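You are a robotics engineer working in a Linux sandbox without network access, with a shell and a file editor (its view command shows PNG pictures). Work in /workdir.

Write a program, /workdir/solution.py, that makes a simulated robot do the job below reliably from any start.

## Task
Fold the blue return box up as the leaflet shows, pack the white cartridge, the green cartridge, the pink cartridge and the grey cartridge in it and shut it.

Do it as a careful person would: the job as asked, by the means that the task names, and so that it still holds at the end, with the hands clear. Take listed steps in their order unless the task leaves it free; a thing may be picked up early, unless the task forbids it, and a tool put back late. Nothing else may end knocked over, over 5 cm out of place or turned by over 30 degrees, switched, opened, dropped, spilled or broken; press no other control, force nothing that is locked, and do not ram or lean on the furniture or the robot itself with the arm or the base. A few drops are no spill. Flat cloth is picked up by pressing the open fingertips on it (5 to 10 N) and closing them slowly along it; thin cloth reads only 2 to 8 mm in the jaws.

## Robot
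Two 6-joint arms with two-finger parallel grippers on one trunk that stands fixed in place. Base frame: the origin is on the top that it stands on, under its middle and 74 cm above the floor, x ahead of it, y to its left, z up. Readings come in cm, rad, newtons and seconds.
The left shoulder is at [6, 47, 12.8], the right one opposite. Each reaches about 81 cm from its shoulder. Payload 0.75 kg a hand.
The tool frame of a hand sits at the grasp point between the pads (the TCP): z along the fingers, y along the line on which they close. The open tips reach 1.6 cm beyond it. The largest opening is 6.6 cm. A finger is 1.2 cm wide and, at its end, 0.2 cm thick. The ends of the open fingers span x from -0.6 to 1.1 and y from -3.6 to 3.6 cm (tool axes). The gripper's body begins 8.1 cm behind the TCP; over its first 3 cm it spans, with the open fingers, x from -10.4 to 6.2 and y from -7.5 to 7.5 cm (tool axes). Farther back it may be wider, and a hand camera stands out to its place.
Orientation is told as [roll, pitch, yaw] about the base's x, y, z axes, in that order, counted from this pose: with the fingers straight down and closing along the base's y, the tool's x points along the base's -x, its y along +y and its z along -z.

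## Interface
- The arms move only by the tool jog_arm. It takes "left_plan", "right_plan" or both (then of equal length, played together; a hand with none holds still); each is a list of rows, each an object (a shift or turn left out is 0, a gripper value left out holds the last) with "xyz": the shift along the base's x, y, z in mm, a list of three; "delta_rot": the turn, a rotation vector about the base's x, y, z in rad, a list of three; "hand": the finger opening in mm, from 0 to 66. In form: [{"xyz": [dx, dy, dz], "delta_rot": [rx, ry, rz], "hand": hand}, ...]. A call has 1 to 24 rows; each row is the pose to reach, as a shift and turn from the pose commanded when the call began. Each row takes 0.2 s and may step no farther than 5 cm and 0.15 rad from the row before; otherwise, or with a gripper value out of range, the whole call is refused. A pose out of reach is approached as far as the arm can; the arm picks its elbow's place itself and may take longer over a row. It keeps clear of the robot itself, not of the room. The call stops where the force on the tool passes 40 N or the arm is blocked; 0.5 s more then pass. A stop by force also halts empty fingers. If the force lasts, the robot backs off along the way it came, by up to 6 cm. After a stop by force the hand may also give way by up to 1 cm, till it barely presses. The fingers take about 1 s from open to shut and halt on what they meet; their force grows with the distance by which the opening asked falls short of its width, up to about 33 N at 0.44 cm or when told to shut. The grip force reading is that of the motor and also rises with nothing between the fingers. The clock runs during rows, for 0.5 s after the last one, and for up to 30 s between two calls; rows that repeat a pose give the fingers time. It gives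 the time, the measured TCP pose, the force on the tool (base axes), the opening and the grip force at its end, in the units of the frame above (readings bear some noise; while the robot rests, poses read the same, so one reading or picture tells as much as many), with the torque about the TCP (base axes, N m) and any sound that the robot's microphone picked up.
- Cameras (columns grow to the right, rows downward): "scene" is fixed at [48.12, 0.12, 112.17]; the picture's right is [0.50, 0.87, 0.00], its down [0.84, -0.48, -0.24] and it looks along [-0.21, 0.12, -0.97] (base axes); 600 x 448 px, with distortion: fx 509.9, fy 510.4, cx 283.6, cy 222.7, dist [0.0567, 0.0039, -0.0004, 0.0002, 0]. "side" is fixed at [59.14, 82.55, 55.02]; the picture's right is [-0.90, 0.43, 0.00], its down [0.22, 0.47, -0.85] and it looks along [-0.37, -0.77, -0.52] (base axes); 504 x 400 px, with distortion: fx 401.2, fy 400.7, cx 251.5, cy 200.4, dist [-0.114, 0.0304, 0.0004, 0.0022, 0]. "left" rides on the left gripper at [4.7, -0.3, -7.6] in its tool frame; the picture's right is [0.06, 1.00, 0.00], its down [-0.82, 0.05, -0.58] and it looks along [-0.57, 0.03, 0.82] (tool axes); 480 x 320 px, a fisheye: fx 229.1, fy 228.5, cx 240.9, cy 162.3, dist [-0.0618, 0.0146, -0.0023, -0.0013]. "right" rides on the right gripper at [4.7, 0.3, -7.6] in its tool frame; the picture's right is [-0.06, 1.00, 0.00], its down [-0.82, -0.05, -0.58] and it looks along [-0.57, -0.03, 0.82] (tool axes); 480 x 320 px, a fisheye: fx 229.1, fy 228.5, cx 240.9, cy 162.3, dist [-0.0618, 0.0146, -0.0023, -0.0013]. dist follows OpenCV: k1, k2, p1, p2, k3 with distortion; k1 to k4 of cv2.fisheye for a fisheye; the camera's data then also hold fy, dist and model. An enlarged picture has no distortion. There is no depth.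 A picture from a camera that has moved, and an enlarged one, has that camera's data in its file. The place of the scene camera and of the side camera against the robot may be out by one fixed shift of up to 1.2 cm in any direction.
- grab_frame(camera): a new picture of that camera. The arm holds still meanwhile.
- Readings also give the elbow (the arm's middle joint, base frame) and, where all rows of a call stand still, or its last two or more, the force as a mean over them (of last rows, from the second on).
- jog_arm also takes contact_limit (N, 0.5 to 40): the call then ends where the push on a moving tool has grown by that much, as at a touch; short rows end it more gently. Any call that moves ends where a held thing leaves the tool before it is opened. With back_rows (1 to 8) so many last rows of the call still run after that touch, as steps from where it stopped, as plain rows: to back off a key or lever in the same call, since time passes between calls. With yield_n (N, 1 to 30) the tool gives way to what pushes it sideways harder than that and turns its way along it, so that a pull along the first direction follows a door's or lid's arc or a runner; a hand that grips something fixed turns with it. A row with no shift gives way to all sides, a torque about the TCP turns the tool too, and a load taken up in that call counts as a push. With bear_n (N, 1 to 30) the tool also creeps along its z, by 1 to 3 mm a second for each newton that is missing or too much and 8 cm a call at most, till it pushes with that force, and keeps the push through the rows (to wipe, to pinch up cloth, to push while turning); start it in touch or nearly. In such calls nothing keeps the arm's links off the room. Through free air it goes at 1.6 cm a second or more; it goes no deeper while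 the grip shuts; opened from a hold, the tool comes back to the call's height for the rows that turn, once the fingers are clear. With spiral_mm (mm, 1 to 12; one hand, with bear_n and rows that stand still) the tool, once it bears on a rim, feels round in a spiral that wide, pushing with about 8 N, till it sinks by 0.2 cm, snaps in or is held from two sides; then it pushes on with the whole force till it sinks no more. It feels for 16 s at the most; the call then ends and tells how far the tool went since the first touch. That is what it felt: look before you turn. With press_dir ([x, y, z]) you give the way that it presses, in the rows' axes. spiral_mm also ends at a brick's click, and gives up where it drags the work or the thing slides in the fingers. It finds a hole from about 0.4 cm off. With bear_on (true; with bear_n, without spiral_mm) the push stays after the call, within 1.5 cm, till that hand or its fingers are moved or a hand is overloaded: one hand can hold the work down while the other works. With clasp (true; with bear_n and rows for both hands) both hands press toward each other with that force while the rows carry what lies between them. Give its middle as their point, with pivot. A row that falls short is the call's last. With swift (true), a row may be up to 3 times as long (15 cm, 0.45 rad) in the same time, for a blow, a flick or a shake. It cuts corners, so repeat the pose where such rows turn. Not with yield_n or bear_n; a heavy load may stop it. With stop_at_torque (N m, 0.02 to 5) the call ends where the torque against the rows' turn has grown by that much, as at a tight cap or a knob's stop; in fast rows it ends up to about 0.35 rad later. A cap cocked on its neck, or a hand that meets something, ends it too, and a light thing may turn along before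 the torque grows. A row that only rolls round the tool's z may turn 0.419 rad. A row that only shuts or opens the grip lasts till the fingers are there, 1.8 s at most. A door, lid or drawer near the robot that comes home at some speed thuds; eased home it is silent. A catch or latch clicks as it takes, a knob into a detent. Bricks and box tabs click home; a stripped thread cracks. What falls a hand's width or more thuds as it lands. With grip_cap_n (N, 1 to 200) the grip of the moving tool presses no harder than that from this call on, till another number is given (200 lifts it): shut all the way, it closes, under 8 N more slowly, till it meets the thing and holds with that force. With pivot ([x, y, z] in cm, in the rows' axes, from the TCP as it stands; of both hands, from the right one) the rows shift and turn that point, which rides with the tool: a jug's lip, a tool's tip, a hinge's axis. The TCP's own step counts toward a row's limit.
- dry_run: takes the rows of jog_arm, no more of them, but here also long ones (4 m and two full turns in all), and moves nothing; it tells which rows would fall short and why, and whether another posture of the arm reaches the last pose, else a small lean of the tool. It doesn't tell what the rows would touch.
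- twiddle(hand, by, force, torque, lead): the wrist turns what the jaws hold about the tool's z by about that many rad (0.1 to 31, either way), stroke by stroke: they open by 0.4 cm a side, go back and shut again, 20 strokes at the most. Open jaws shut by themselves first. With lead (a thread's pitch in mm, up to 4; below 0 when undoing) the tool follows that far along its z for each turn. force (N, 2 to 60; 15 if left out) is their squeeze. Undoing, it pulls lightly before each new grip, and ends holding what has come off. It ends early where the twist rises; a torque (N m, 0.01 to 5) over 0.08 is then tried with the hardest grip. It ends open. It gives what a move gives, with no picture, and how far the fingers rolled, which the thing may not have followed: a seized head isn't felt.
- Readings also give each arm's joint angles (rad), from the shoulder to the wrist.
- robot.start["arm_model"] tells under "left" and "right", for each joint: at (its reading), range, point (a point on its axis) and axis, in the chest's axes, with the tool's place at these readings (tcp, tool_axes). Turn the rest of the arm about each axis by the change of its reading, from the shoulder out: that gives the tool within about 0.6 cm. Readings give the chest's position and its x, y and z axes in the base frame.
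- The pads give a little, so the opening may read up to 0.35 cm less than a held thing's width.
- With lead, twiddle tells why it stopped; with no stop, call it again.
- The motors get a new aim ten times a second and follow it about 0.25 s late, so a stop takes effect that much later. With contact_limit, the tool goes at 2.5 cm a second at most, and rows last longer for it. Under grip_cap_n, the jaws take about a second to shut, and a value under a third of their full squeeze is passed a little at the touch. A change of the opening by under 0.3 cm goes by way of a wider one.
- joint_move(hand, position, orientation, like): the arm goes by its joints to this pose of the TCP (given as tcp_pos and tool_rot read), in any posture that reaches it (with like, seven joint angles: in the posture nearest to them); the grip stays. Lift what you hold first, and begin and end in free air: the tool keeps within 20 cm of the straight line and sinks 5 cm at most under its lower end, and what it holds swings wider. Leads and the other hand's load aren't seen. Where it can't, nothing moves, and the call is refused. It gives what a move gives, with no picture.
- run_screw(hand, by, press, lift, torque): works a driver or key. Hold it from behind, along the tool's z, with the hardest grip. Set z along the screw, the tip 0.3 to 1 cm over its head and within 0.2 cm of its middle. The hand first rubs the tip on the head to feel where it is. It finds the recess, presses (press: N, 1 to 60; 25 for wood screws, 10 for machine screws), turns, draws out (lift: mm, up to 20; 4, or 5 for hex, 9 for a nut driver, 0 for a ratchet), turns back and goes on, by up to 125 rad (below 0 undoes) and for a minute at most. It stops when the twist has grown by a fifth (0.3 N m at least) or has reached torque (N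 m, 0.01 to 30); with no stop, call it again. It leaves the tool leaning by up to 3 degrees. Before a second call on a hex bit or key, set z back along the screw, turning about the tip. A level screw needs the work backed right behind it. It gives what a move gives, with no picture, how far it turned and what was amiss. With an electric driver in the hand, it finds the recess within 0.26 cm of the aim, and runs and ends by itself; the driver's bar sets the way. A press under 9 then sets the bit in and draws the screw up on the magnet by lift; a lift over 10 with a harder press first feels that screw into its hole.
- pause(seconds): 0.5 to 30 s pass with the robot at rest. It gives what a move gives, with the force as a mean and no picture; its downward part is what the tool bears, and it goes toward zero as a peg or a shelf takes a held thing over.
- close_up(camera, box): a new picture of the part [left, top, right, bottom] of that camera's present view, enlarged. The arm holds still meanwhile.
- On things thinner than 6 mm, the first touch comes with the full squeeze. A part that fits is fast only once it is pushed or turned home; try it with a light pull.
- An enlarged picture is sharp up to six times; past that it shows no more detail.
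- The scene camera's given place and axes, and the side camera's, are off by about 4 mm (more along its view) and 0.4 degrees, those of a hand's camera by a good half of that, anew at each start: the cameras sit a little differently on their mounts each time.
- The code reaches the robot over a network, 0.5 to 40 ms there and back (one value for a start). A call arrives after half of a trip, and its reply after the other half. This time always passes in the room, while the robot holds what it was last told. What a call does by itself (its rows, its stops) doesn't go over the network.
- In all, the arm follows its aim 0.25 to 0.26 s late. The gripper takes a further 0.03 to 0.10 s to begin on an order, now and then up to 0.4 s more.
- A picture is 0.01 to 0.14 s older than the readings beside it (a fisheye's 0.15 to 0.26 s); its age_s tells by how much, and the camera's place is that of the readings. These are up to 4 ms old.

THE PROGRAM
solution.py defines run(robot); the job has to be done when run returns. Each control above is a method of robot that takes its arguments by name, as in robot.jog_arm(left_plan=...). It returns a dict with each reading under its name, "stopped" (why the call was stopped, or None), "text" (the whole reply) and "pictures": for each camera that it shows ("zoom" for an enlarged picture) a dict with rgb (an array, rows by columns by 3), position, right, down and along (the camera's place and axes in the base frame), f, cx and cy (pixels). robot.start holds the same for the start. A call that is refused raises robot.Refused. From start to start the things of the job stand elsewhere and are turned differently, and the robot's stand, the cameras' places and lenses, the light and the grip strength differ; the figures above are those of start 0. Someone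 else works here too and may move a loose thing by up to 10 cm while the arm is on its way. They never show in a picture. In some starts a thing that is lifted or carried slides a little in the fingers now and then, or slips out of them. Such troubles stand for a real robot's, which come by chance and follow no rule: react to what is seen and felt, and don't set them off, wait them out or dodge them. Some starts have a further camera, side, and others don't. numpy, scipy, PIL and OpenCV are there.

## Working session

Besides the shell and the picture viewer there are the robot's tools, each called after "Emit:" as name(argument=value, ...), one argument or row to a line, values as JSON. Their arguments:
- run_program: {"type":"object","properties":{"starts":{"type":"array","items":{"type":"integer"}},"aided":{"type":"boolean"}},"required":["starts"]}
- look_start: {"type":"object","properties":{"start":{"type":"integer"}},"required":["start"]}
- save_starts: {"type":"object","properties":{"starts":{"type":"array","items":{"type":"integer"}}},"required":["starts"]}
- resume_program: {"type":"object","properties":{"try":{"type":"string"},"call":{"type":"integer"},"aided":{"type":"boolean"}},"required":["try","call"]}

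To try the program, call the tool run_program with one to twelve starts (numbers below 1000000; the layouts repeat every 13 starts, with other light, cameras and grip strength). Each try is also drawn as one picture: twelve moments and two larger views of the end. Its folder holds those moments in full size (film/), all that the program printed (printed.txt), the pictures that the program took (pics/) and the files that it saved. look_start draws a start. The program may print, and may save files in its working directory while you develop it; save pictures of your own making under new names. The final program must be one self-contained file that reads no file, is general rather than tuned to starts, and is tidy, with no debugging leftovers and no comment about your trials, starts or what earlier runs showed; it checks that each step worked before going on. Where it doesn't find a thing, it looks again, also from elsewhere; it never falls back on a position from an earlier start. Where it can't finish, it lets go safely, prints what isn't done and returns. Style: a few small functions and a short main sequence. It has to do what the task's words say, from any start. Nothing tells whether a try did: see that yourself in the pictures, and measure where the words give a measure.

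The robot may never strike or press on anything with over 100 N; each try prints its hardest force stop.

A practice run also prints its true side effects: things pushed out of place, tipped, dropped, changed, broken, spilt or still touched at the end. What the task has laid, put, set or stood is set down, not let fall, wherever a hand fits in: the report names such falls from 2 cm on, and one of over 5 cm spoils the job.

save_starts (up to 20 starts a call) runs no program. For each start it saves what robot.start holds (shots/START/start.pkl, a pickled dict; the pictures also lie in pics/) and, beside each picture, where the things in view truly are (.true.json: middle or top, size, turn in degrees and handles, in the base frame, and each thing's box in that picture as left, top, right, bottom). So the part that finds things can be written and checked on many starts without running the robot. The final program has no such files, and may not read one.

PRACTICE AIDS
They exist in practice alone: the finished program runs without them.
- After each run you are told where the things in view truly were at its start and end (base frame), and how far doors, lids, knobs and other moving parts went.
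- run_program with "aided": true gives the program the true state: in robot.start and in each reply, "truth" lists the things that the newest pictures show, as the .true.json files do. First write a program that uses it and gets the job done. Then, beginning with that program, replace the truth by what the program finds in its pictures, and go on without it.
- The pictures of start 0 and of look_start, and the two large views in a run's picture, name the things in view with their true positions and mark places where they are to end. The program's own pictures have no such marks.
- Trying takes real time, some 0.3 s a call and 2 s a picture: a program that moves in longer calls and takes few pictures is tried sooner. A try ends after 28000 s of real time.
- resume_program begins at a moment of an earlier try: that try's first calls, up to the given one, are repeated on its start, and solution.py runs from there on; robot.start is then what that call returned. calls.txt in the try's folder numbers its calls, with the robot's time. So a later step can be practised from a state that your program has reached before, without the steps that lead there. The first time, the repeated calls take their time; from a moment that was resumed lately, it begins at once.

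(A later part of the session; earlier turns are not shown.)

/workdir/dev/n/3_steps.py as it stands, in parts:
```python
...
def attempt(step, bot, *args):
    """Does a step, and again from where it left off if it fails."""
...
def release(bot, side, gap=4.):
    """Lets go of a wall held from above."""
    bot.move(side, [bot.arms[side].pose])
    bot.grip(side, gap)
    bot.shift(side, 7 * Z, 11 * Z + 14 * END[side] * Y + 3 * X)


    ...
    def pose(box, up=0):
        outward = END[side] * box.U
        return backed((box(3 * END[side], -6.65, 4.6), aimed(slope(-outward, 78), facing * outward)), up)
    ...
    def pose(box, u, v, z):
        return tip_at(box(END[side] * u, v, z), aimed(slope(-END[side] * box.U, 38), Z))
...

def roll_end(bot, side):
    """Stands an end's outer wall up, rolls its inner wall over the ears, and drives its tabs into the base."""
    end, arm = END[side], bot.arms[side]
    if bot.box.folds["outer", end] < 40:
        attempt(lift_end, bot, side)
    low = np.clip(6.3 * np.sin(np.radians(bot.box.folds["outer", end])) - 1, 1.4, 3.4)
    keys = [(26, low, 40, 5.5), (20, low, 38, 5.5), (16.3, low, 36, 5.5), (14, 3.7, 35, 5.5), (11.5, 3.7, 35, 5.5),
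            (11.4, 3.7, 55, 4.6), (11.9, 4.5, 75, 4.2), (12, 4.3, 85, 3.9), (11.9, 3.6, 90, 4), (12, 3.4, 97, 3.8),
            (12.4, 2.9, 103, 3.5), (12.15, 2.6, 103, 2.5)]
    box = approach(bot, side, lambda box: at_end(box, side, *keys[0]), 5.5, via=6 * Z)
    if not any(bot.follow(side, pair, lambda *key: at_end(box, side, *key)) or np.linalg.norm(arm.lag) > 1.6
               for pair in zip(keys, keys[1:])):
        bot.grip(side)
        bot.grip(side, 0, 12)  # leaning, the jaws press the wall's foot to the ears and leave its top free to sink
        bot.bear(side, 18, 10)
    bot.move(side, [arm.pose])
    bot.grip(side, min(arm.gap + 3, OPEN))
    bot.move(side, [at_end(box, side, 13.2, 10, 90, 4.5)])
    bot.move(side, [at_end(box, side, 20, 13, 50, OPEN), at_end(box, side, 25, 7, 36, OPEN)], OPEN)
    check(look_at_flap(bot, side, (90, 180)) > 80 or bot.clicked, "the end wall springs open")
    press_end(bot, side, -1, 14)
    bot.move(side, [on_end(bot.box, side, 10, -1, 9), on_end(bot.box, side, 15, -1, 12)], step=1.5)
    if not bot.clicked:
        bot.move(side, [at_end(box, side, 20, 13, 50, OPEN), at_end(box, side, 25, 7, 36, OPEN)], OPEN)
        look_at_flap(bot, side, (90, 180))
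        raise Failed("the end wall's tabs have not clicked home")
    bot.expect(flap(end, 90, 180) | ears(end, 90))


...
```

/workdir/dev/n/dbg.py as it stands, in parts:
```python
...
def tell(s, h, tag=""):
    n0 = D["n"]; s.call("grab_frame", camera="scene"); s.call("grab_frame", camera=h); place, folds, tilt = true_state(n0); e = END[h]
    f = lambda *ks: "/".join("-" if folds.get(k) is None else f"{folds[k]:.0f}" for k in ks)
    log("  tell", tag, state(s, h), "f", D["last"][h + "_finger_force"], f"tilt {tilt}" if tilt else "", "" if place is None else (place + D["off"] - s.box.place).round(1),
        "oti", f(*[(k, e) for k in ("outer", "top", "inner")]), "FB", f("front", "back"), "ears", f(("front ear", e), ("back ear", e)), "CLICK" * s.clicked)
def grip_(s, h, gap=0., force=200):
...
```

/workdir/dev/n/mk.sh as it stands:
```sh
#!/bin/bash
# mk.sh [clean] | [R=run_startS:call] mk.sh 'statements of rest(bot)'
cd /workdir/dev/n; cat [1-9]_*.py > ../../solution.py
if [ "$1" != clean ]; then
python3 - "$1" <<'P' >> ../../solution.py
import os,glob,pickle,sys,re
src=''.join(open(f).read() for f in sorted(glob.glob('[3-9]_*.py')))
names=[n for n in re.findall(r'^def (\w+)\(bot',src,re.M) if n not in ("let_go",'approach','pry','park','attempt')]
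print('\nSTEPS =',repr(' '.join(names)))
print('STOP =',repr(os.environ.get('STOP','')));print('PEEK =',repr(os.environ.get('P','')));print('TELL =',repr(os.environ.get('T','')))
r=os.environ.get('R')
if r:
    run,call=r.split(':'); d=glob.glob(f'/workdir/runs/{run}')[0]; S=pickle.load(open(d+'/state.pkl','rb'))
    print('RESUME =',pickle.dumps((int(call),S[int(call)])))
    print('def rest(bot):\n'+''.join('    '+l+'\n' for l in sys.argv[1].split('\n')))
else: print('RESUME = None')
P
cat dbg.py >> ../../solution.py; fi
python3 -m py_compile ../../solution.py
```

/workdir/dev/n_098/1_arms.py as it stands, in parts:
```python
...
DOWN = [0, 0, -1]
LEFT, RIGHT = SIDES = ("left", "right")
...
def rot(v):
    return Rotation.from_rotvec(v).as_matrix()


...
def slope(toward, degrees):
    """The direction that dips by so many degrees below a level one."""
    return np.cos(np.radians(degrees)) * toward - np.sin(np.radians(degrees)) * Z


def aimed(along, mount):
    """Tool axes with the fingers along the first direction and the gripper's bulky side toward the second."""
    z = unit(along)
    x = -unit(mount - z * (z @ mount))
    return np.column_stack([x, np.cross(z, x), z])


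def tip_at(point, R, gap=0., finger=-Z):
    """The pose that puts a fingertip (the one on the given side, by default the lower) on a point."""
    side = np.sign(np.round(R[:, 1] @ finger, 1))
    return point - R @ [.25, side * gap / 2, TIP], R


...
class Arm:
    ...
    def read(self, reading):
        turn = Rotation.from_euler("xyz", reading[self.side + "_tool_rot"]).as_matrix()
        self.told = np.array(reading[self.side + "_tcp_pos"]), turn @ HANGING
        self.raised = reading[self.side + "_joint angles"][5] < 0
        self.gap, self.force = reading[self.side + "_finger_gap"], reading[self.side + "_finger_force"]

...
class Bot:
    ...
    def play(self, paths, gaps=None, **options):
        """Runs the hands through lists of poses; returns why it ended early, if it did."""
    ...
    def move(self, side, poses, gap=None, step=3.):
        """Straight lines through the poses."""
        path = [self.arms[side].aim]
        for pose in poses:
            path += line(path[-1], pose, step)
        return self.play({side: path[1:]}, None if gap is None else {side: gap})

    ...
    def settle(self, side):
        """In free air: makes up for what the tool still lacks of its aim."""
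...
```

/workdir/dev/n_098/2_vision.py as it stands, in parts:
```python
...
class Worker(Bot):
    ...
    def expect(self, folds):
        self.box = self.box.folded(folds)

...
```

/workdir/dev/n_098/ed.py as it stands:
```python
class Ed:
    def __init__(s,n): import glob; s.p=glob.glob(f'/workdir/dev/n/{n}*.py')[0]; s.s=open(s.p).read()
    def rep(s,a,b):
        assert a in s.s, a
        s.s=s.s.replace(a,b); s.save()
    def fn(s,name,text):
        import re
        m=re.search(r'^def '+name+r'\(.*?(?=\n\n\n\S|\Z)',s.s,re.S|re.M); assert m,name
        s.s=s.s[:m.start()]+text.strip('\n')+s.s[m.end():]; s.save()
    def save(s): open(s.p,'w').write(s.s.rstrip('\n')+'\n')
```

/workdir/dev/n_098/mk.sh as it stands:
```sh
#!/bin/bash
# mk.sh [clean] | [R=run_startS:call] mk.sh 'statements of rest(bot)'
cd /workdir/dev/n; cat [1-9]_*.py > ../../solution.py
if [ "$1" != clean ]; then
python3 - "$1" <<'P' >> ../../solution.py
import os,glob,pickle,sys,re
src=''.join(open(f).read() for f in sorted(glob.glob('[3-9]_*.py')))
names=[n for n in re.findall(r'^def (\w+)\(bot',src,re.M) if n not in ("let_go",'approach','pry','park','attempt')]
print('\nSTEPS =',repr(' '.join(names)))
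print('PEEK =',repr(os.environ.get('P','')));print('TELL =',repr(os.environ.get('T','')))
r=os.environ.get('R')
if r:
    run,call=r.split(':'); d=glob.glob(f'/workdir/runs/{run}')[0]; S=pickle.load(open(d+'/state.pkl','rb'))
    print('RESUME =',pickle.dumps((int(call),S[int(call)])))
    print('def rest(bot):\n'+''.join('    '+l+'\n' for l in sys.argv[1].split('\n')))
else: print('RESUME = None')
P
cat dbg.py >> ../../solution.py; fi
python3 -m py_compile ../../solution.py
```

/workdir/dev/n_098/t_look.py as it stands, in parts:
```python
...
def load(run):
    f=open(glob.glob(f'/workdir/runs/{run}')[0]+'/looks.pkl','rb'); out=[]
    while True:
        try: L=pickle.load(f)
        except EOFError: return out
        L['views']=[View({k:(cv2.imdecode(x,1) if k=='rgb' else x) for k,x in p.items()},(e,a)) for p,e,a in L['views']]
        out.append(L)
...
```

```bash
cd /workdir/dev/n
for s in 51 55 58 61 64 65 68 69 70 71 72 73; do echo "=== $s"; ./lg.sh 100_start$s | awk "/>> lift_end\\['left'\\] /{p=1} />> look_at_flap/{if(p)exit} p&&/tell|passed/" 2>/dev/null | sed -E 's/tell l tip//; s/gap [0-9.]+ f [0-9.]+//; s/FB.*//' | cut -c1-110; done 2>/dev/null
```

```text
=== 51
299  [19.3 -1.7 7.1] F [-0 -0 -9]  [-0 -0.3 0.7] oti 18/2/12 
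302  [16.3 -1.4 5.2] F [-7 5 3]  [-0 -0.3 0.7] oti 20/2/12 
305  [13.3 -1.5 9.3] F [1 0 -8]  [-0 -0.3 0.7] oti 53/2/12 
308  [9.3 -2.1 10.9] F [-9 21 2]  tilt 3 [0.2 -0.3 -0.3] oti 84/-12/-20 
311  [6.8 -2.8 10.7] F [-7 31 4]  tilt 3 [0.5 -2.4 -1.3] oti 88/-23/-25 
314  [24.9 -1.7 9.9] F [9 -3 -3]  [0.2 -2.4 -0.3] oti -/-5/-4 
=== 55
321 ! stopped in row 3 (left hand): the force on the tool passed its limit at 40 N (the readings are from afte
323  [22.9 -1.9 3.6] F [4 -5 0]  [0.1 -0.1 0.1] oti 11/1/12 
326  [17 -1.1 3.5] F [-7 7 4]  [0.1 -0.1 0.1] oti 13/1/12 
329  [14.2 -1.1 7.7] F [1 2 -8]  [0.1 -0.1 0.1] oti 43/1/12 
332  [9.1 -1.3 9.8] F [-8 9 4]  [0.2 -0.2 0.1] oti 88/1/12 
335  [6.3 -1.7 9.9] F [-7 16 4]  [0.3 -2.7 -0.9] oti 90/4/12 
338  [25.7 -1.3 8.2] F [10 -5 -6]  [0.2 -2.7 -0.9] oti -/1/12 
=== 58
309  [19.6 -1.4 6.7] F [-1 1 -9]  [-0 -0.1 0.4] oti 16/1/11 
312  [16.5 -1.3 4.8] F [-7 8 4]  [-0 -0.1 0.4] oti 18/1/11 
315  [13.7 -1.4 8.8] F [2 1 -8]  [-0 -0.1 0.4] oti 50/1/11 
318  [9.5 -1.9 10.3] F [-9 22 3]  tilt 1 [0.2 -0.2 -0.6] oti 84/-13/-19 
321  [6.8 -2.8 10.2] F [-6 28 3]  tilt 1 [0.7 -2.4 -2.6] oti 88/-27/-22 
324  [25 -1.6 9.5] F [12 -5 -6]  [0.3 -2.4 -0.6] oti -/-6/-3 
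=== 61
294  [19.5 -1.4 6.6] F [0 1 -9]  [-0 -0.1 -0.1] oti 48/7/14 
297  [16.5 -1.4 4.6] F [-8 10 3]  [-0 -0.1 -0.1] oti 65/4/7 
300  [13.4 -1.5 8.6] F [0 3 -9]  tilt 6 [0.3 0 -1.1] oti 82/2/2 
303  [8.7 -1.7 10.5] F [-7 12 0]  tilt 6 [0.3 0 -1.1] oti 90/16/21 
306  [6.6 -3 10.1] F [-6 33 4]  tilt 5 [1.1 -2 -4.1] oti 90/17/24 
309  [24.8 -1.7 9.2] F [10 -5 -5]  [1 -2 -4.1] oti -/3/4 
=== 64
290  [19.6 -1.4 6.8] F [1 1 -8]  [0 -0.1 -0] oti 49/2/14 
293  [16.6 -1.4 4.8] F [-7 7 3]  [0 -0.1 -0] oti 63/2/13 
296  [14.1 -1.9 9] F [1 10 -6]  tilt 7 [0.2 -0 -1] oti 81/-8/-17 
299  [8.8 -1.6 10.7] F [-7 12 2]  tilt 11 [0.3 -0.1 -1] oti 90/16/20 
302  [6.8 -2.9 10.6] F [-6 31 6]  tilt 11 [1.1 -1.2 -4] oti 90/23/22 
305  [25.1 -1.6 9.5] F [10 -4 -4]  tilt 6 [0.9 -1.1 -4] oti -/8/3 
=== 65
290  [19.7 -1.5 6.8] F [-1 1 -8]  [-0 0 0.4] oti 48/6/13 
293  [16.6 -1.6 4.8] F [-9 9 3]  [-0 0 0.4] oti 64/4/8 
296  [14.2 -2 8.9] F [-0 10 -6]  tilt 8 [0.2 0 -0.6] oti 80/-8/-14 
299  [8.8 -1.8 10.6] F [-8 12 0]  tilt 8 [0.2 0 -0.6] oti 90/17/19 
302  [6.9 -3.2 10.5] F [-8 31 3]  tilt 8 [1 -1.4 -3.6] oti 90/21/21 
305  [25.1 -2 9.5] F [11 -4 -4]  tilt 4 [0.8 -1.3 -2.6] oti -/7/4 
=== 68
305  [19.7 -1.5 6.9] F [-0 1 -9]  [0 -0.1 -0.3] oti 48/6/13 
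308  [16.6 -1.5 4.9] F [-8 9 4]  [0 -0.1 -0.3] oti 64/4/9 
311  [14 -2 9] F [1 9 -8]  tilt 8 [0.2 0 -0.3] oti 80/-8/-15 
314  [8.9 -1.7 10.9] F [-8 14 1]  tilt 10 [0.2 -0.1 -0.3] oti 90/15/18 
317  [6.8 -3.2 10.9] F [-7 32 5]  tilt 10 [1.1 -1.3 -4.3] oti 90/19/21 
320  [25.1 -1.7 9.7] F [9 -5 -4]  tilt 5 [1 -1.3 -4.3] oti -/6/3 
=== 69
312  [19.5 -1.5 7] F [2 1 -8]  [-0.2 -0 1] oti 14/7/13 
315  [16.4 -1.5 5] F [-7 7 4]  [-0.2 -0 1] oti 16/7/13 
318  [13.6 -1.6 9.1] F [1 1 -9]  [-0.2 -0 1] oti 51/7/13 
321  [9.3 -2.1 10.6] F [-7 22 2]  tilt 2 [0 -0 0] oti 87/-17/-29 
324  [6.7 -2.8 10.5] F [-6 31 4]  tilt 2 [0.5 -2.6 -1] oti 87/-18/-29 
327  [24.9 -1.7 9.8] F [10 -5 -5]  [0.5 -2.6 0] oti -/-1/-6 
=== 70
294  [19.5 -1.4 7] F [-0 2 -8]  [-0.1 -0.1 -0.6] oti 50/4/14 
297  [16.5 -1.5 4.9] F [-8 10 3]  [0 -0.1 -0.6] oti 66/1/8 
300  [13.9 -1.7 9.2] F [0 10 -6]  tilt 9 [0.2 -0.1 -0.6] oti 81/-8/-16 
303  [8.7 -1.7 10.9] F [-7 14 1]  tilt 14 [0.2 -0.2 -0.6] oti 90/21/19 
306  [6.8 -3.2 10.8] F [-5 34 6]  tilt 13 [1.1 -1.2 -4.6] oti 90/26/22 
309  [24.9 -1.7 9.8] F [10 -5 -5]  tilt 8 [1 -1.1 -4.6] oti -/10/3 
=== 71
306  [19.6 -1.6 6.7] F [-1 1 -9]  [0 -0.2 -0.4] oti 17/1/11 
309  [16.5 -1.5 4.8] F [-8 8 4]  [0 -0.2 -0.4] oti 18/1/11 
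312  [13.8 -1.5 8.8] F [0 2 -8]  [0 -0.2 -0.4] oti 49/1/11 
315  [9.4 -2.1 10.2] F [-8 23 4]  tilt 1 [0.2 -0.2 -0.4] oti 84/-13/-19 
318  [6.7 -2.9 10.2] F [-6 28 3]  tilt 1 [0.7 -2.5 -1.4] oti 88/-24/-24 
321  [24.9 -1.8 9.5] F [10 -5 -4]  [0.4 -2.5 -0.4] oti -/-5/-4 
=== 72
306  [19.6 -1.5 6.9] F [0 1 -9]  [-0.1 -0.1 0.1] oti 15/6/12 
309  [16.4 -1.4 5.1] F [-8 7 3]  [-0.1 -0.1 0.1] oti 17/6/12 
312  [13.6 -1.6 9.1] F [1 2 -9]  [-0.1 -0.1 0.1] oti 52/6/12 
315  [9.5 -2.2 10.8] F [-10 23 2]  tilt 2 [0.2 -0.2 -0.9] oti 84/-14/-20 
318  [6.9 -3 10.7] F [-8 30 3]  tilt 2 [0.8 -2.4 -1.9] oti 88/-23/-25 
321  [24.9 -1.9 9.7] F [10 -5 -3]  [0.4 -2.5 -0.9] oti -/-5/-4 
=== 73
302  [19.7 -1.5 7] F [-0 2 -8]  [-0.1 -0 -0.2] oti 49/5/11 
305  [16.5 -1.6 4.9] F [-8 8 4]  [-0.1 -0 -0.2] oti 63/5/9 
308  [14 -1.9 9.2] F [0 9 -7]  tilt 8 [0.1 -0 -0.2] oti 78/-5/-13 
311  [8.9 -1.7 10.8] F [-9 13 2]  tilt 10 [0.1 -0 -0.2] oti 90/15/17 
314  [6.6 -3 11] F [-7 32 5]  tilt 10 [0.9 -1.2 -3.2] oti 90/21/19 
317  [25 -1.8 9.8] F [11 -5 -5]  tilt 6 [0.8 -1.2 -2.2] oti -/7/3 
```

```bash
cd /workdir/dev/n
cat > t_b.py <<'E'
import sys,glob,pickle,re,numpy as np
for run in sys.argv[1:]:
  for d in sorted(glob.glob(f'/workdir/runs/{run}_start*')):
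    try: f=open(d+'/looks.pkl','rb')
    except: continue
    out=[]; on=False
    while True:
        try: L=pickle.load(f)
        except Exception: break
        st=L['step']; tf=L['truth'][1]
        if st.startswith('lie_across'): on=True; out.append(f"lie est {L['after'][1].get('back',0):.1f}")
        if st.startswith('hold_end'): break
        if on and 'back' in tf: out.append(f"{st[:4]}:{tf['back']:.1f}"+(f"/F{tf['front']:.0f}" if 'front' in tf else '')+(f"/w{tf[('wing',1)]:.1f}" if abs(tf.get(('wing',1),0))>.5 else '')+(f"/L{tf['lid']:.1f}" if abs(tf.get('lid',0))>.5 else ''))
    log=open(d+'/log.txt').read(); seg=log[log.find("roll_end['left']"):log.find('>> fold_right_end')]
    print(d[-11:], ' '.join(out[:6]), '| moved', re.findall(r'MOVED (\S+)',seg)[:2], 'fails', seg.count('FAILED roll_end'))
E
python3 t_b.py 089 093 095 099 100
```

```text
089_start16 lie est 90.4 lift:92.0/F89 lift:92.0/F89 look:90.9/F88 roll:91.3/F88 roll:91.4/F88 | moved ['2.4'] fails 0
089_start17 lie est 89.3 lift:91.0/F87 lift:91.0/F87 look:91.2/F88 roll:91.2/F88 roll:91.2/F88 | moved ['2.7'] fails 0
089_start18 lie est 92.7 lift:88.2/F89 lift:88.2/F89 look:87.8/F88 roll:87.8/F88 look:87.8/F88/w1.1 | moved [] fails 0
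089_start19  | moved [] fails 0
089_start20 lie est 88.4 lift:92.0/F90 lift:92.0/F90 look:90.3/F90 roll:90.4/F90 roll:90.4/F90 | moved ['2.8'] fails 0
089_start22  | moved [] fails 0
089_start24 lie est 94.6 lift:92.0/F88 lift:92.0/F88 look:90.6/F88 roll:90.9/F87 roll:90.9/F87 | moved ['2.6'] fails 0
089_start25 lie est 90.6 lift:92.0/F89 lift:92.0/F89 look:92.0/F89 roll:92.0/F89 roll:92.0/F89 | moved [] fails 0
093_start36 lie est 90.7 lift:92.0/F87 lift:92.0/F87 look:90.5/F88 roll:90.8/F88 roll:90.8/F88 | moved ['2.4'] fails 0
093_start37 lie est 90.2 lift:92.0/F90 lift:92.0/F90 look:90.3/F90 roll:90.5/F90 roll:90.5/F90 | moved ['2.4'] fails 0
093_start38 lie est 90.0 lift:91.7/F88 lift:91.7/F88 look:90.7/F88 roll:90.8/F88 roll:90.9/F88 | moved ['2.6'] fails 0
093_start39 lie est 87.6 lift:91.5/F88 lift:91.5/F88 look:91.5/F88/L-2.7 roll:91.5/F88/L-2.7 roll:91.5/F88 | moved [] fails 0
093_start40 lie est 89.9 lift:91.7/F88 lift:91.7/F88 look:90.9/F89 roll:91.1/F89 roll:91.1/F89 | moved ['2.6'] fails 0
093_start41 lie est 89.9 lift:92.0/F89 lift:92.0/F89 look:92.0/F90/L-1.5 roll:92.0/F90/L-1.5 roll:92.0/F90/L-1.4 | moved ['2.5'] fails 0
093_start42 lie est 89.0 lift:92.0/F90 lift:92.0/F90 look:90.7/F89 roll:90.9/F89 roll:90.9/F89 | moved ['2.3'] fails 0
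093_start43 lie est 90.6 lift:92.0/F89 lift:92.0/F89 look:90.7/F88 roll:91.0/F88 roll:91.2/F88 | moved ['2.5'] fails 0
095_start51 lie est 95.0 lie_:91.6/F91 crea:91.7/F89/w0.7 crea:91.7/F88/w0.7 crea:91.5/F87/w0.7 lift:91.6/F87 | moved [] fails 0
095_start53 lie est 93.5 lift:92.0/F88 lift:92.0/F88 look:91.1/F88 roll:91.4/F88 roll:91.5/F88 | moved ['2.5'] fails 1
095_start54 lie est 85.4 lift:92.0/F89 lift:92.0/F89 look:91.7/F88 roll:92.0/F88 roll:92.0/F87 | moved ['2.5'] fails 0
095_start55 lie est 87.7 lift:90.9/F90 lift:91.0/F90 look:91.3/F90 roll:91.3/F90 roll:91.3/F90 | moved [] fails 3
099_start58 lie est 90.7 crea:92.1/F91/w1.1 crea:92.1/F88/w1.1 lift:92.1/F88 lift:92.1/F88 look:91.9/F89 | moved ['3.0'] fails 3
099_start61 lie est 83.6 lie est 89.4 lie_:90.3/F92 crea:90.3/F90/w1.2 crea:90.7/F89/w1.1 lift:90.7/F89 | moved [] fails 0
099_start64 lie est 91.3 lift:86.6/F88 look:86.0/F87 roll:86.0/F87 look:85.0/F88/w0.9 | moved [] fails 0
099_start65 lie est 89.8 lift:92.0/F88 lift:92.0/F88 look:90.4/F89 roll:90.5/F89 roll:90.6/F89 | moved ['2.5'] fails 0
100_start51 lie est 89.4 lie_:92.1/F92 crea:92.1/F91/w1.3 crea:92.1/F90/w1.2 crea:92.0/F89/w1.2 lift:92.0/F89 | moved ['2.2'] fails 1
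100_start55 lie est 89.8 lie_:92.0/F92 crea:92.0/F90/w1.2 crea:92.0/F89/w1.1 lift:92.0/F89 lift:92.0/F89 | moved ['2.6'] fails 0
100_start58 lie est 90.7 crea:92.1/F91/w1.2 crea:92.0/F88/w1.2 lift:92.0/F88 lift:92.0/F88 look:92.0/F90 | moved ['2.4', '2.4'] fails 3
100_start61 lie est 83.3 lie est 85.6 lift:92.1/F89 lift:92.1/F89 look:91.7/F90 roll:92.0/F90 | moved ['2.2'] fails 3
100_start64 lie est 92.7 lift:92.0/F90 lift:92.0/F90 look:92.0/F90 roll:92.0/F90 roll:92.0/F90 | moved [] fails 3
100_start65 lie est 90.9 lift:92.0/F89 lift:92.0/F89 look:91.5/F90 roll:91.8/F90 roll:92.0/F90 | moved ['2.3'] fails 3
100_start68 lie est 90.7 lift:92.0/F89 lift:92.0/F89 look:92.0/F90 roll:92.0/F90 roll:92.0/F90 | moved ['2.4'] fails 3
100_start69 lie est 89.7 lie_:92.0/F91 crea:92.1/F90/w1.2 crea:92.0/F89/w1.2 lift:92.0/F89 lift:92.0/F89 | moved ['2.6'] fails 1
100_start70 lie est 90.4 lift:92.0/F89 lift:92.0/F89 look:91.9/F91 roll:92.0/F91 roll:92.0/F91 | moved ['3.8', '2.3'] fails 2
100_start71 lie est 90.2 lie_:92.1/F92 crea:92.1/F91/w1.2 crea:92.0/F90/w1.2 lift:92.0/F90 lift:92.0/F90 | moved ['2.4', '2.6'] fails 3
100_start72 lie est 91.0 lie_:91.7/F92 crea:92.0/F90/w1.3 crea:92.0/F89/w1.2 lift:92.0/F89 lift:92.0/F89 | moved ['2.5', '5.4'] fails 3
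100_start73 lie est 90.1 lift:92.1/F88 lift:92.0/F88 look:90.2/F89 roll:90.5/F89 roll:90.7/F89 | moved ['2.2'] fails 0
```

```bash
cd /workdir/dev/n; cp ../n_098/3_steps.py 3_steps.py; python3 - <<'E'
from ed import Ed
e=Ed('3_')
e.rep('''    bot.expect({"back": 90})


def crease_ears''','''    bot.expect({"back": 90})
    return back_finger(bot)


def back_finger(bot):
    """The height at which the right hand lies on the back wall's ear."""
    p, R = bot.arms[RIGHT].pose
    return (p + 3.3 * R[:, 1] * np.sign(R[:, 1] @ bot.box.V))[2]


def ease_back_wall(bot, lowest):
    """Pressed right down, the back wall leans in, and the lid's wing is in the end flap's way: the hand lets it out."""
    arm, turn = bot.arms[RIGHT], rot(bot.box.U * np.radians(1.2))
    for _ in range(12):
        if back_finger(bot) > lowest + .27:
            break
        p, R = arm.aim
        bot.play({RIGHT: [(p + .07 * Z, turn @ R)] * 3}, bear_n=7, press_dir=DOWN, bear_on=True)
    bot.expect({"back": 88})


def crease_ears''')
e.rep('''    attempt(lie_across_ears, bot)
    release(bot, LEFT)
    crease_ears(bot, LEFT)
''','''    lowest = attempt(lie_across_ears, bot)
    release(bot, LEFT)
    crease_ears(bot, LEFT)
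    ease_back_wall(bot, lowest)
''')
E
sed -i 's/("let_go",/("let_go","back_finger",/' mk.sh
T="roll_end['left'] lift_end['left'] ease" R=099_start58:312 ./mk.sh "$(cat <<'E'
low = back_finger(bot)
_bf = globals()['back_finger']
def bf(b):
    z = _bf(b); log("   finger", round(z - low, 2), "roll", np.degrees(np.arcsin(b.arms[RIGHT].pose[1][2, 1])).round(1)); return z
globals()['back_finger'] = bf
ease_back_wall(bot, low)
bot.clicked = False
attempt(roll_end, bot, LEFT)
E
)"
```

```text
(no output)
```

Emit:
resume_program(
  try="099_start58",
  call=312,
  aided=true,
)

```text
start 58: the program ran to its end; ended at 558 s after 206 calls; force stops 0; side effects: filter box left front ear is still touched; filter box left back ear is still touched; picture: runs/101_start58/film.png
truly, at the start (base frame, cm): blue return box middle [26.6, -2.1, 0.2], turned 98.0 degrees; white cartridge middle [36.8, 40.4, 1.5], turned 115.0 degrees; blue return box inside top [26.2, -2.2, 0.3], turned 98.0 degrees; green cartridge middle [30.6, 37.9, 1.5], turned 109.0 degrees; pink cartridge middle [24.4, 35.3, 1.5], turned 115.0 degrees; grey cartridge middle [18.2, 32.8, 1.5], turned 109.0 degrees; small filter tray middle [27.5, 36.6, 0.6], turned 112.0 degrees; blue return box left inner wall middle [29.6, -22.8, 0.2], turned to 0.0 degrees (shut 90.0, open 0.0); blue return box left wall top middle [29.1, -19.4, 0.2], turned to 0.0 degrees (shut 90.0, open 0.0); blue return box left outer wall middle [28.6, -16.0, 0.2], turned to 0.0 degrees (shut 90.0, open 0.0); blue return box left front ear middle [38.1, -14.1, 0.2], turned to -0.0 degrees (shut 90.0, open 0.0); blue return box right inner wall middle [23.6, 18.6, 0.2], turned to 0.0 degrees (shut 90.0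, open 0.0); blue return box left back ear middle [18.9, -16.8, 0.2], turned to 0.0 degrees (shut 90.0, open 0.0); blue return box right wall top middle [24.1, 15.2, 0.2], turned to 0.0 degrees (shut 90.0, open 0.0); blue return box right front ear middle [34.3, 12.6, 0.2], turned to -0.0 degrees (shut 90.0, open 0.0); blue return box right outer wall middle [24.6, 11.7, 0.2], turned to 0.0 degrees (shut 90.0, open 0.0)
truly, at the end (base frame, cm): blue return box middle [30.4, -3.7, 0.2], turned 86.0 degrees; white cartridge middle [36.8, 40.4, 1.5], turned 115.0 degrees; blue return box inside top [30.0, -3.7, 0.3], turned 86.0 degrees; green cartridge middle [30.6, 37.9, 1.5], turned 109.0 degrees; pink cartridge middle [24.4, 35.3, 1.5], turned 115.0 degrees; grey cartridge middle [18.2, 32.8, 1.5], turned 109.0 degrees; blue return box left front ear middle [33.3, -15.2, 3.1], turned to 74.9 degrees (shut 90.0, open 0.0); blue return box left back ear middle [25.1, -15.3, 3.6], turned to 62.3 degrees (shut 90.0, open 0.0); blue return box left outer wall middle [29.5, -17.7, 0.2], turned to 0.3 degrees (shut 90.0, open 0.0); blue return box left wall top middle [29.3, -21.1, 0.2], turned to -0.1 degrees (shut 90.0, open 0.0); blue return box right wall top middle [31.3, 11.1, 5.4], turned to 31.7 degrees (shut 90.0, open 0.0); blue return box left lid wing middle [20.9, -15.2, 12.9], turned to 1.2 degrees (shut 90.0, open 0.0); blue return box right inner wall middle [31.1, 8.3, 7.1], turned to 71.3 degrees (shut 90.0, open 0.0); blue return box left inner wall middle [29.1, -24.6, 0.2], turned to 0.0 degrees (shut 90.0, open 0.0); blue return box front wall middle [36.9, -4.1, 3.3], turned to 92.0 degrees (shut 90.0, open 0.0); blue return box right outer wall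 middle [31.2, 9.1, 2.6], turned to 51.4 degrees (shut 90.0, open 0.0)
truly, parts that move: blue return box left inner wall turns from 90 (shut) to 0 (open) degrees: 0 at the start, 0 to 1.7 on the way, 0 at the end; blue return box left wall top turns from 90 (shut) to 0 (open) degrees: 0 at the start, -0.5 to 1.1 on the way, -0.1 at the end; blue return box left outer wall turns from 90 (shut) to 0 (open) degrees: 0 at the start, -3.5 to 2.5 on the way, 0.3 at the end; blue return box left front ear turns from 90 (shut) to 0 (open) degrees: -0 at the start, -18.9 to 84.3 on the way, 74.9 at the end; blue return box right inner wall turns from 90 (shut) to 0 (open) degrees: 0 at the start, 0 to 123.9 on the way, 71.3 at the end; blue return box left back ear turns from 90 (shut) to 0 (open) degrees: 0 at the start, -10.4 to 123.6 on the way, 62.3 at the end; blue return box right wall top turns from 90 (shut) to 0 (open) degrees: 0 at the start, -0.1 to 59.7 on the way, 31.7 at the end; blue return box right front ear turns from 90 (shut) to 0 (open) degrees: -0 at the start, -21.4 to 109.3 on the way, 88.5 at the end
Trying again: the end wall springs open.
Trying again: the end wall springs open.
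FAILED 518  the end wall springs open
calls 518
```

```bash
cd /workdir/dev/n; ./lg.sh 101_start58 | sed -E 's/tell . tip//; s/ears.*//; s/ f [0-9.]+//' | cut -c1-125 | head -75
```

```text
313 >> ease_back_wall[np.float64(7.316373057922033)] t 426
313 finger 0.0 roll -1.4
316  [-8.7 -1.2 6.9] F [-5 -2 12] gap 6.0 [0.1 0 -0.8] oti 0/-0/0 FB 89/- 
316 finger 0.01 roll -1.4
319  [-8.7 -1.1 6.9] F [-6 -4 12] gap 6.0 [0.1 0 -0.8] oti 0/-0/0 FB 89/- 
319 finger 0.03 roll -1.0
322  [-8.7 -1.2 6.9] F [-5 -2 12] gap 5.98 [0.1 0 -0.8] oti 0/-0/0 FB 89/- 
322 finger 0.13 roll -0.2
325  [-8.7 -1.2 7] F [-8 -4 14] gap 6.01 [0.1 0 -0.8] oti 0/-0/0 FB 89/82 
325 finger 0.27 roll 0.7
328  [-8.7 -1.1 7.1] F [-8 -3 13] gap 6.01 [0.1 0 -0.8] oti 0/-0/0 FB 90/76 
328 finger 0.42 roll 2.1
328 >> roll_end['left'] t 432
328 >> lift_end['left'] t 432
330 look [28.9 -4.2 87.2] be+=106 B=88/75 L=2 fe+=86 F=90/90 i+=7/11 o+=9 t+=5/1 be-=67/67 fe-=75/72
338 look l [28.6 -4.1 88] err [-0.2 -0 1] o+=9/34
345  [20.1 -0.6 5.3] F [-1 1 -9] gap 6.59 [0.2 0 -1] oti 45/1/11 FB 89/- 
348  [17 -0.4 3.8] F [-7 9 4] gap 6.59 [0.2 0 -1] oti 58/1/11 FB 89/- 
351  [13.6 -0.5 9.1] F [2 2 -9] gap 6.58 [0.2 0 -1] oti 80/3/13 FB -/- 
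354  [8.6 -0.6 10.9] F [-7 10 1] gap 6.59 [0.2 0 -1] oti 90/1/12 FB -/- 
357  [5.3 -0.9 11.5] F [-6 13 2] gap 6.59 [0.4 -0.6 -1] oti 91/33/26 FB -/- 
360  [24.9 -0.7 9.8] F [10 -6 -3] gap 6.59 [0.4 -0.6 -1] oti -/13/11 FB 88/73 
360 >> look_at_flap['left'] t 457
363 look l [28.7 -4.7 87.2] err [-0.3 -0 0.2] L=-3 i+=16/11 o+=45 t+=13/13 be-=67/71 fe-=75/84
368  [24.2 -0.5 5.9] F [2 -1 5] gap 5.52 [-0 0.1 -0.3] oti 48/13/11 FB 88/- 
375 look l [28.7 -4.6 87.3] err [-0.4 0 0.3] o+=45/48
378  [18.3 -0.5 6] F [-7 7 3] gap 5.52 [0.4 -0 -0.3] oti 48/13/11 FB 88/- 
381  [14.7 -0.6 5.9] F [-6 8 3] gap 5.52 [0.4 -0 -0.3] oti 70/14/12 FB 88/- 
384  [12.5 -0.6 6.1] F [-6 9 4] gap 5.49 [0.4 -0 -0.3] oti 85/14/12 FB 88/- 
387  [10.1 -0.8 6.2] F [-6 11 6] gap 5.49 [0.4 -0 -0.3] oti 90/33/24 FB 88/- 
390  [9.5 -0.9 5.7] F [-5 7 6] gap 4.57 [0.4 -0 -0.3] oti 90/40/53 FB 88/- 
393  [9.7 -0.9 5.8] F [-7 10 7] gap 4.22 [0.4 -0 -0.3] oti 90/28/79 FB 88/- 
396  [9.7 -0.9 5.9] F [-6 10 12] gap 3.94 [0.4 -0 -0.3] oti 90/24/89 FB 88/- 
396 lag [-0.3 -0.4 1.4] l tip [9.7 -0.9 5.9] F [-6 10 12] gap 3.94
399  [9.5 -1 5.6] F [-8 13 16] gap 3.91 [0.4 -0 -0.3] oti 90/23/95 FB 88/- 
399 lag [-0.4 -0.4 2.1] l tip [9.5 -1 5.6] F [-8 13 16] gap 3.91
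403  [9.5 -1.2 5.7] F [4 -7 -1] gap 6.62 [0.4 -0 -0.3] oti 88/30/80 FB 88/- 
403 grip 6.6 l tip [9.5 -1.2 5.7] F [4 -7 -1] gap 6.62
407  [22.9 -0.7 10.2] F [1 -2 5] gap 6.62 [0.4 -0 -0.3] oti -/20/49 FB 89/75 
407 >> look_at_flap['left', '.'] t 488
410 look l [28.6 -4.6 87.3] err [-0.4 0 0.3] L=-4 i+=37/49 o+=49 t+=32/20
410 FAILED roll_end the end wall springs open
410 >> roll_end['left'] t 489
415  [24.1 -0.2 6.2] F [3 -1 5] gap 5.52 [-0 0 -0.3] oti 51/20/49 FB 89/- 
422 look l [28.6 -4.6 87.4] err [-0.4 0.1 0.4] o+=49/51
425  [18.4 -0.5 5.8] F [-8 7 4] gap 5.52 [0.4 -0.1 -0.4] oti 51/20/49 FB 89/- 
428  [14.7 -0.5 5.9] F [-8 9 5] gap 5.52 [0.4 -0.1 -0.4] oti 55/21/52 FB 89/- 
431  [12.5 -0.6 6.1] F [-8 9 4] gap 5.52 [0.4 -0.1 -0.4] oti 69/23/56 FB -/- 
434  [10.1 -0.6 5.9] F [-6 9 4] gap 5.52 [0.4 -0.1 -0.4] oti 85/23/56 FB -/- 
437  [9.5 -0.5 5.4] F [-8 8 4] gap 4.6 [0.4 -0.1 -0.4] oti 86/27/77 FB -/- 
440  [9.5 -0.6 5.9] F [-7 8 7] gap 4.33 [0.4 -0.1 -0.4] oti 88/24/80 FB -/- 
443  [9.3 -0.5 6.1] F [-7 8 13] gap 4.03 [0.4 -0.1 -0.4] oti 90/20/86 FB -/- 
443 lag [-0.7 0 1.6] l tip [9.3 -0.5 6.1] F [-7 8 13] gap 4.03
447  [9.5 -0.6 6] F [0 -0 -3] gap 6.58 [0.4 -0.1 -0.4] oti 88/29/75 FB -/- 
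447 grip 6.6 l tip [9.5 -0.6 6] F [0 -0 -3] gap 6.58
451  [22.8 -0.7 10.1] F [1 -1 4] gap 6.58 [0.5 -0.1 -0.4] oti -/20/49 FB 89/77 
451 >> look_at_flap['left', '.'] t 517
454 look l [29.1 -4.6 87.3] L=-0 i+=38/49 t+=31/20 be-=67/66
454 FAILED roll_end the end wall springs open
454 >> roll_end['left'] t 518
459  [24.2 -0.4 6.1] F [1 -1 5] gap 5.48 [0 -0 -0.3] oti 51/20/49 FB 89/- 
466  [18.4 -0.3 5.4] F [-8 7 3] gap 5.48 [0 -0 -0.3] oti 51/20/49 FB 90/- 
469  [14.8 -0.4 5.4] F [-7 8 5] gap 5.49 [0 -0 -0.3] oti 56/22/56 FB 90/- 
472  [12.5 -0.4 5.7] F [-7 8 5] gap 5.46 [0 -0 -0.3] oti 72/24/58 FB 90/- 
475  [10 -0.5 5.6] F [-6 10 4] gap 5.46 [0 -0 -0.3] oti 86/24/58 FB 90/- 
478  [9.6 -0.6 4.8] F [-5 8 3] gap 4.67 [0 -0 -0.3] oti 86/31/83 FB 90/- 
481  [9.8 -0.6 5.1] F [-7 9 5] gap 4.32 [0 -0 -0.3] oti 87/25/94 FB 90/- 
484  [9.9 -0.5 4.6] F [-8 10 5] gap 3.98 [0 -0 -0.3] oti 89/30/105 FB 90/- 
487  [9.5 -0.5 3.8] F [-7 9 7] gap 4.0 [0 -0 -0.3] oti 89/32/107 FB 90/- 
488 ! stopped in row 4 (left hand): the held thing left the tool
490  [9.8 -0.4 3.2] F [7 -13 3] gap 3.88 [0.1 0.6 0.7] oti 89/36/109 FB 91/- 
493  [10.3 -0.5 3.5] F [-10 10 4] gap 3.55 [0.2 0.7 -0.3] oti 89/38/112 FB 92/- 
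493 lag [-0.4 -0 1] l tip [10.3 -0.5 3.5] F [-10 10 4] gap 3.55
496  [10.7 -0.5 3.5] F [7 -17 5] gap 2.63 [0.2 0.7 -0.3] oti 90/43/115 FB -/- 
496 lag [-0.2 0 1.2] l tip [10.7 -0.5 3.5] F [7 -17 5] gap 2.63
```

```bash
cd /workdir/dev/n
cp ../n_098/3_steps.py 3_steps.py; python3 - <<'E'
from ed import Ed
e=Ed('3_')
e.rep('''def roll_end(bot, side):''','''def nudge_wing(bot):
    """Pushes the lid's left wing back a little: on the upright back wall it is just in the end flap's way."""
    R = aimed(slope(bot.box.V, 55), -bot.box.V)
    bot.move(LEFT, [tip_at(bot.box(13.5, 3, 15), R)], 0)
    bot.settle(LEFT)
    bot.move(LEFT, [tip_at(bot.box(13.5, v, z), R) for v, z in ((5, 14.5), (7, 14.5), (4, 14.5))], step=.7)
    bot.move(LEFT, [tip_at(bot.box(20, -2, 15), R)])


def roll_end(bot, side):''')
e.rep('''    crease_ears(bot, LEFT)
''','''    crease_ears(bot, LEFT)
    nudge_wing(bot)
''')
s=open('dbg.py').read()
s=s.replace('''"FB", f("front", "back"), "ears"''','''"FB", f("front", "back"), "wL", "/".join(str(folds.get(k, "-")) for k in (("wing", e), "lid")), "ears"''')
open('dbg.py','w').write(s)
E
T="roll_end['left'] lift_end['left'] nudge" R=099_start58:312 ./mk.sh "$(cat <<'E'
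tell(bot, LEFT, "before")
R = aimed(slope(bot.box.V, 55), -bot.box.V)
bot.move(LEFT, [tip_at(bot.box(13.5, 3, 15), R)], 0)
bot.settle(LEFT)
for v in 5, 6, 7, 4:
    bot.move(LEFT, [tip_at(bot.box(13.5, v, 14.5), R)], step=.7); tell(bot, LEFT, v)
bot.move(LEFT, [tip_at(bot.box(20, -2, 15), R)]); tell(bot, LEFT, "after")
bot.clicked = False
roll_end(bot, LEFT)
E
)"
```

```text
(no output)
```

Emit:
resume_program(
  try="099_start58",
  call=312,
  aided=true,
)

```text
start 58: the program ran to its end; ended at 507 s after 120 calls; force stops 0; side effects: filter box left front ear is still touched; filter box left back ear is still touched; picture: runs/102_start58/film.png
truly, at the start (base frame, cm): blue return box middle [26.6, -2.1, 0.2], turned 98.0 degrees; white cartridge middle [36.8, 40.4, 1.5], turned 115.0 degrees; blue return box inside top [26.2, -2.2, 0.3], turned 98.0 degrees; green cartridge middle [30.6, 37.9, 1.5], turned 109.0 degrees; pink cartridge middle [24.4, 35.3, 1.5], turned 115.0 degrees; grey cartridge middle [18.2, 32.8, 1.5], turned 109.0 degrees; small filter tray middle [27.5, 36.6, 0.6], turned 112.0 degrees; blue return box left inner wall middle [29.6, -22.8, 0.2], turned to 0.0 degrees (shut 90.0, open 0.0); blue return box left wall top middle [29.1, -19.4, 0.2], turned to 0.0 degrees (shut 90.0, open 0.0); blue return box left outer wall middle [28.6, -16.0, 0.2], turned to 0.0 degrees (shut 90.0, open 0.0); blue return box left front ear middle [38.1, -14.1, 0.2], turned to -0.0 degrees (shut 90.0, open 0.0); blue return box right inner wall middle [23.6, 18.6, 0.2], turned to 0.0 degrees (shut 90.0, open 0.0); blue return box left back ear middle [18.9, -16.8, 0.2], turned to 0.0 degrees (shut 90.0, open 0.0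); blue return box right wall top middle [24.1, 15.2, 0.2], turned to 0.0 degrees (shut 90.0, open 0.0); blue return box right front ear middle [34.3, 12.6, 0.2], turned to -0.0 degrees (shut 90.0, open 0.0); blue return box right outer wall middle [24.6, 11.7, 0.2], turned to 0.0 degrees (shut 90.0, open 0.0)
truly, at the end (base frame, cm): blue return box middle [30.1, -6.0, 0.2], turned 86.0 degrees; white cartridge middle [36.8, 40.4, 1.5], turned 115.0 degrees; blue return box inside top [29.7, -6.0, 0.3], turned 86.0 degrees; green cartridge middle [30.6, 37.9, 1.5], turned 109.0 degrees; pink cartridge middle [24.4, 35.3, 1.5], turned 115.0 degrees; grey cartridge middle [18.2, 32.8, 1.5], turned 109.0 degrees; blue return box left front ear middle [33.3, -16.0, 3.3], turned to 106.0 degrees (shut 90.0, open 0.0); blue return box left back ear middle [25.7, -15.3, 3.1], turned to 107.7 degrees (shut 90.0, open 0.0); blue return box left outer wall middle [29.1, -20.0, 0.2], turned to 0.7 degrees (shut 90.0, open 0.0); blue return box left lid wing middle [22.9, -17.6, 13.1], turned to 1.3 degrees (shut 90.0, open 0.0); blue return box front wall middle [36.9, -6.5, 3.3], turned to 87.3 degrees (shut 90.0, open 0.0); blue return box right wall top middle [31.2, 8.6, 5.4], turned to 49.8 degrees (shut 90.0, open 0.0); blue return box left wall top middle [28.9, -23.5, 0.2], turned to -0.1 degrees (shut 90.0, open 0.0); blue return box back wall middle [23.6, -5.6, 3.3], turned to 91.8 degrees (shut 90.0, open 0.0); blue return box lid middle [23.8, -5.6, 12.9], turned to -1.0 degrees (shut 90.0, open 0.0); blue return box right inner wall middle [30.9, 5.5, 6.4], turned to 66.8 degrees (shut 90.0, open 0.0)
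truly, parts that move: blue return box left inner wall turns from 90 (shut) to 0 (open) degrees: 0 at the start, 0 to 0.1 on the way, 0.1 at the end; blue return box left wall top turns from 90 (shut) to 0 (open) degrees: 0 at the start, -0.1 to 0 on the way, -0.1 at the end; blue return box left outer wall turns from 90 (shut) to 0 (open) degrees: 0 at the start, 0 to 3.2 on the way, 0.7 at the end; blue return box left front ear turns from 90 (shut) to 0 (open) degrees: -0 at the start, -0 to 125.7 on the way, 106 at the end; blue return box right inner wall turns from 90 (shut) to 0 (open) degrees: 0 at the start, 0 to 114.7 on the way, 66.8 at the end; blue return box left back ear turns from 90 (shut) to 0 (open) degrees: 0 at the start, 0 to 115.1 on the way, 107.7 at the end; blue return box right wall top turns from 90 (shut) to 0 (open) degrees: 0 at the start, 0 to 92.3 on the way, 49.8 at the end; blue return box right front ear turns from 90 (shut) to 0 (open) degrees: -0 at the start, -0 to 90.5 on the way, 86.8 at the end
FAILED 432  the end wall springs open
calls 432
```

```bash
cd /workdir/dev/n; ./lg.sh 102_start58 | sed -E 's/tell//; s/ l tip//; s/ears.*//; s/ f [0-9.]+//; s/gap [0-9.]+//' | cut -c1-125 | head -50
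```

```text
315  before [19.8 -2.1 14.1] F [14 -14 -0]  [0.1 0 -0.8] oti -/1/11 FB 88/- wL 1.1/- 
322  5 [13.5 5 14.4] F [13 -17 2]  [0.1 0 -0.8] oti -/1/11 FB 88/- wL 1.1/- 
325  6 [13.5 5.8 14.4] F [13 -16 1]  [0.1 0 -0.8] oti -/1/11 FB 88/- wL -3.1/- 
328  7 [13.6 6.7 14.5] F [13 -16 2]  [0.1 0 -0.8] oti -/-/11 FB 88/- wL -6.8/- 
331  4 [13.4 4 14.8] F [-11 14 -3]  [0.1 0 -0.8] oti -/1/11 FB 88/- wL -1.4/- 
334  after [19.9 -2.1 15.4] F [-14 12 -5]  [0.1 0 -0.8] oti -/1/11 FB 88/- wL -1.4/- 
334 >> roll_end['left'] t 436
334 >> lift_end['left'] t 436
336 look [28.3 -4.2 87.5] err [-0.5 0 0.5] be+=106 B=90/92 L=2 fe+=86 F=90/88 i+=7/11 o+=9 t+=5/1 be-=67/78 fe-=75/72
347  [20.3 -0.5 4.9] F [0 2 -10]  [0.1 -0 -0.5] oti 44/1/11 FB -/- wL -/- 
350  [17.1 -0.4 3.2] F [-8 9 4]  [0.1 -0 -0.5] oti 55/2/11 FB -/- wL -/- 
353  [13.9 -0.5 8.6] F [2 2 -7]  [0.1 0.1 -0.5] oti 79/3/14 FB -/- wL -1.7/- 
356  [9 -0.7 10.4] F [-7 12 3]  [0.1 -0 -0.5] oti 88/2/11 FB -/- wL -4.3/- 
359  [6.1 -1.3 10.6] F [-8 23 2]  tilt 1 [0.5 -2.2 -0.5] oti 90/14/17 FB -/- wL -4.5/- 
359 lag [1 -0.8 -1] [6.1 -1.3 10.6] F [-8 23 2] 
362  [25 -0.8 9.1] F [11 -6 -6]  [0.4 -2.4 -0.5] oti -/1/11 FB 88/92 wL -/-1.3 
362 >> look_at_flap['left'] t 457
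365 look l [29.1 -6.7 87.2] MOVED 2.5 L=0/-1 i+=6/11 o+=48 t+=4/1 be-=67/115 fe-=75/124
370  [24.2 -0.5 5.7] F [1 -2 6]  [0 0 -0.3] oti 48/1/11 FB 88/92 wL -/-1.3 
377 look l [29.1 -6.7 87.2] o+=48/48
380  [18.4 -0.5 5.8] F [-8 9 4]  [-0 0.1 -0.2] oti 51/1/11 FB 88/- wL -/- 
383  [14.9 -0.6 5.7] F [-7 8 5]  [-0 0.1 -0.2] oti 73/1/11 FB 88/- wL -/- 
386  [12.6 -0.6 6] F [-8 13 6]  [-0 0.1 -0.2] oti 87/5/16 FB -/- wL -3.9/- 
389  [10.3 -1 6.1] F [-7 14 5]  [0.1 0 -0.2] oti 90/32/26 FB 88/- wL -3.5/- 
392  [9.6 -0.9 5.3] F [-6 10 3]  [0.1 0 -0.2] oti 90/67/30 FB 89/- wL -2.5/- 
395  [9.9 -0.8 5.3] F [-6 10 3]  [0.1 0 -0.2] oti 89/75/38 FB -/- wL -1.3/- 
398  [10.1 -0.7 4.6] F [-8 12 3]  [0.1 0 -0.2] oti 88/87/47 FB 89/- wL -/- 
401  [9.9 -0.7 3.4] F [-9 14 0]  [0.1 0 -0.2] oti 88/87/60 FB 89/- wL -/- 
404  [10.2 -0.7 2.7] F [-9 15 1]  [0.1 0 -0.2] oti 89/90/66 FB 89/- wL -/- 
407  [10.5 -0.6 2.4] F [-9 14 1]  [-0 0.1 -0.2] oti 89/92/71 FB 89/- wL -/- 
408 ! stopped in row 4 (left hand): the held thing left the tool
410  [11 -0.6 2.4] F [-4 9 -2]  [-0 0.4 -0.2] oti 90/70/106 FB 88/- wL -/- 
413  [11 -0.8 3] F [1 -4 -2]  tilt 1 [-0 0.4 -0.2] oti 90/65/115 FB 88/- wL -/- 
413 grip 0.0 [11 -0.8 3] F [1 -4 -2] 
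416  [11 -0.8 3] F [-2 2 -4]  tilt 2 [0.1 0.4 -0.2] oti 90/65/115 FB 88/- wL -/- 
416 grip 0 [11 -0.8 3] F [-2 2 -4] 
419  [11 -1.3 2] F [4 -4 18]  [0.2 0.3 -1.2] oti 90/65/114 FB 88/- wL -/- 
419 bear 18 [11 -1.3 2] F [4 -4 18] 
420 lag [-0.2 0 1.2] [10.8 -1.3 3.1] F [-9 17 -4] 
423  [10.7 -1.3 3.3] F [-3 5 -1]  [0.2 0.3 -1.2] oti 88/65/92 FB 88/- wL -/- 
423 lag [-0.3 0 1.3] [10.7 -1.3 3.3] F [-3 5 -1] 
423 grip 4.11 [10.7 -1.3 3.3] F [-3 5 -1] 
426  [10.9 -0.4 9.6] F [12 -20 2]  [0.2 0.4 -1.2] oti 52/50/67 FB -/- wL -1.5/- 
429  [22.6 -0.2 10.6] F [0 -2 5]  [0.2 0.4 -1.2] oti -/50/67 FB 87/92 wL -/-1.0 
429 lag [-0.5 0.3 1] [22.6 -0.2 10.6] F [0 -2 5] 
429 >> look_at_flap['left', '.'] t 506
432 look l [29.3 -6.4 85.9] L=-0/-1 i+=67/67 o+=50 t+=47/50 be-=67/108 fe-=75/106
432 FAILED roll_end the end wall springs open
```

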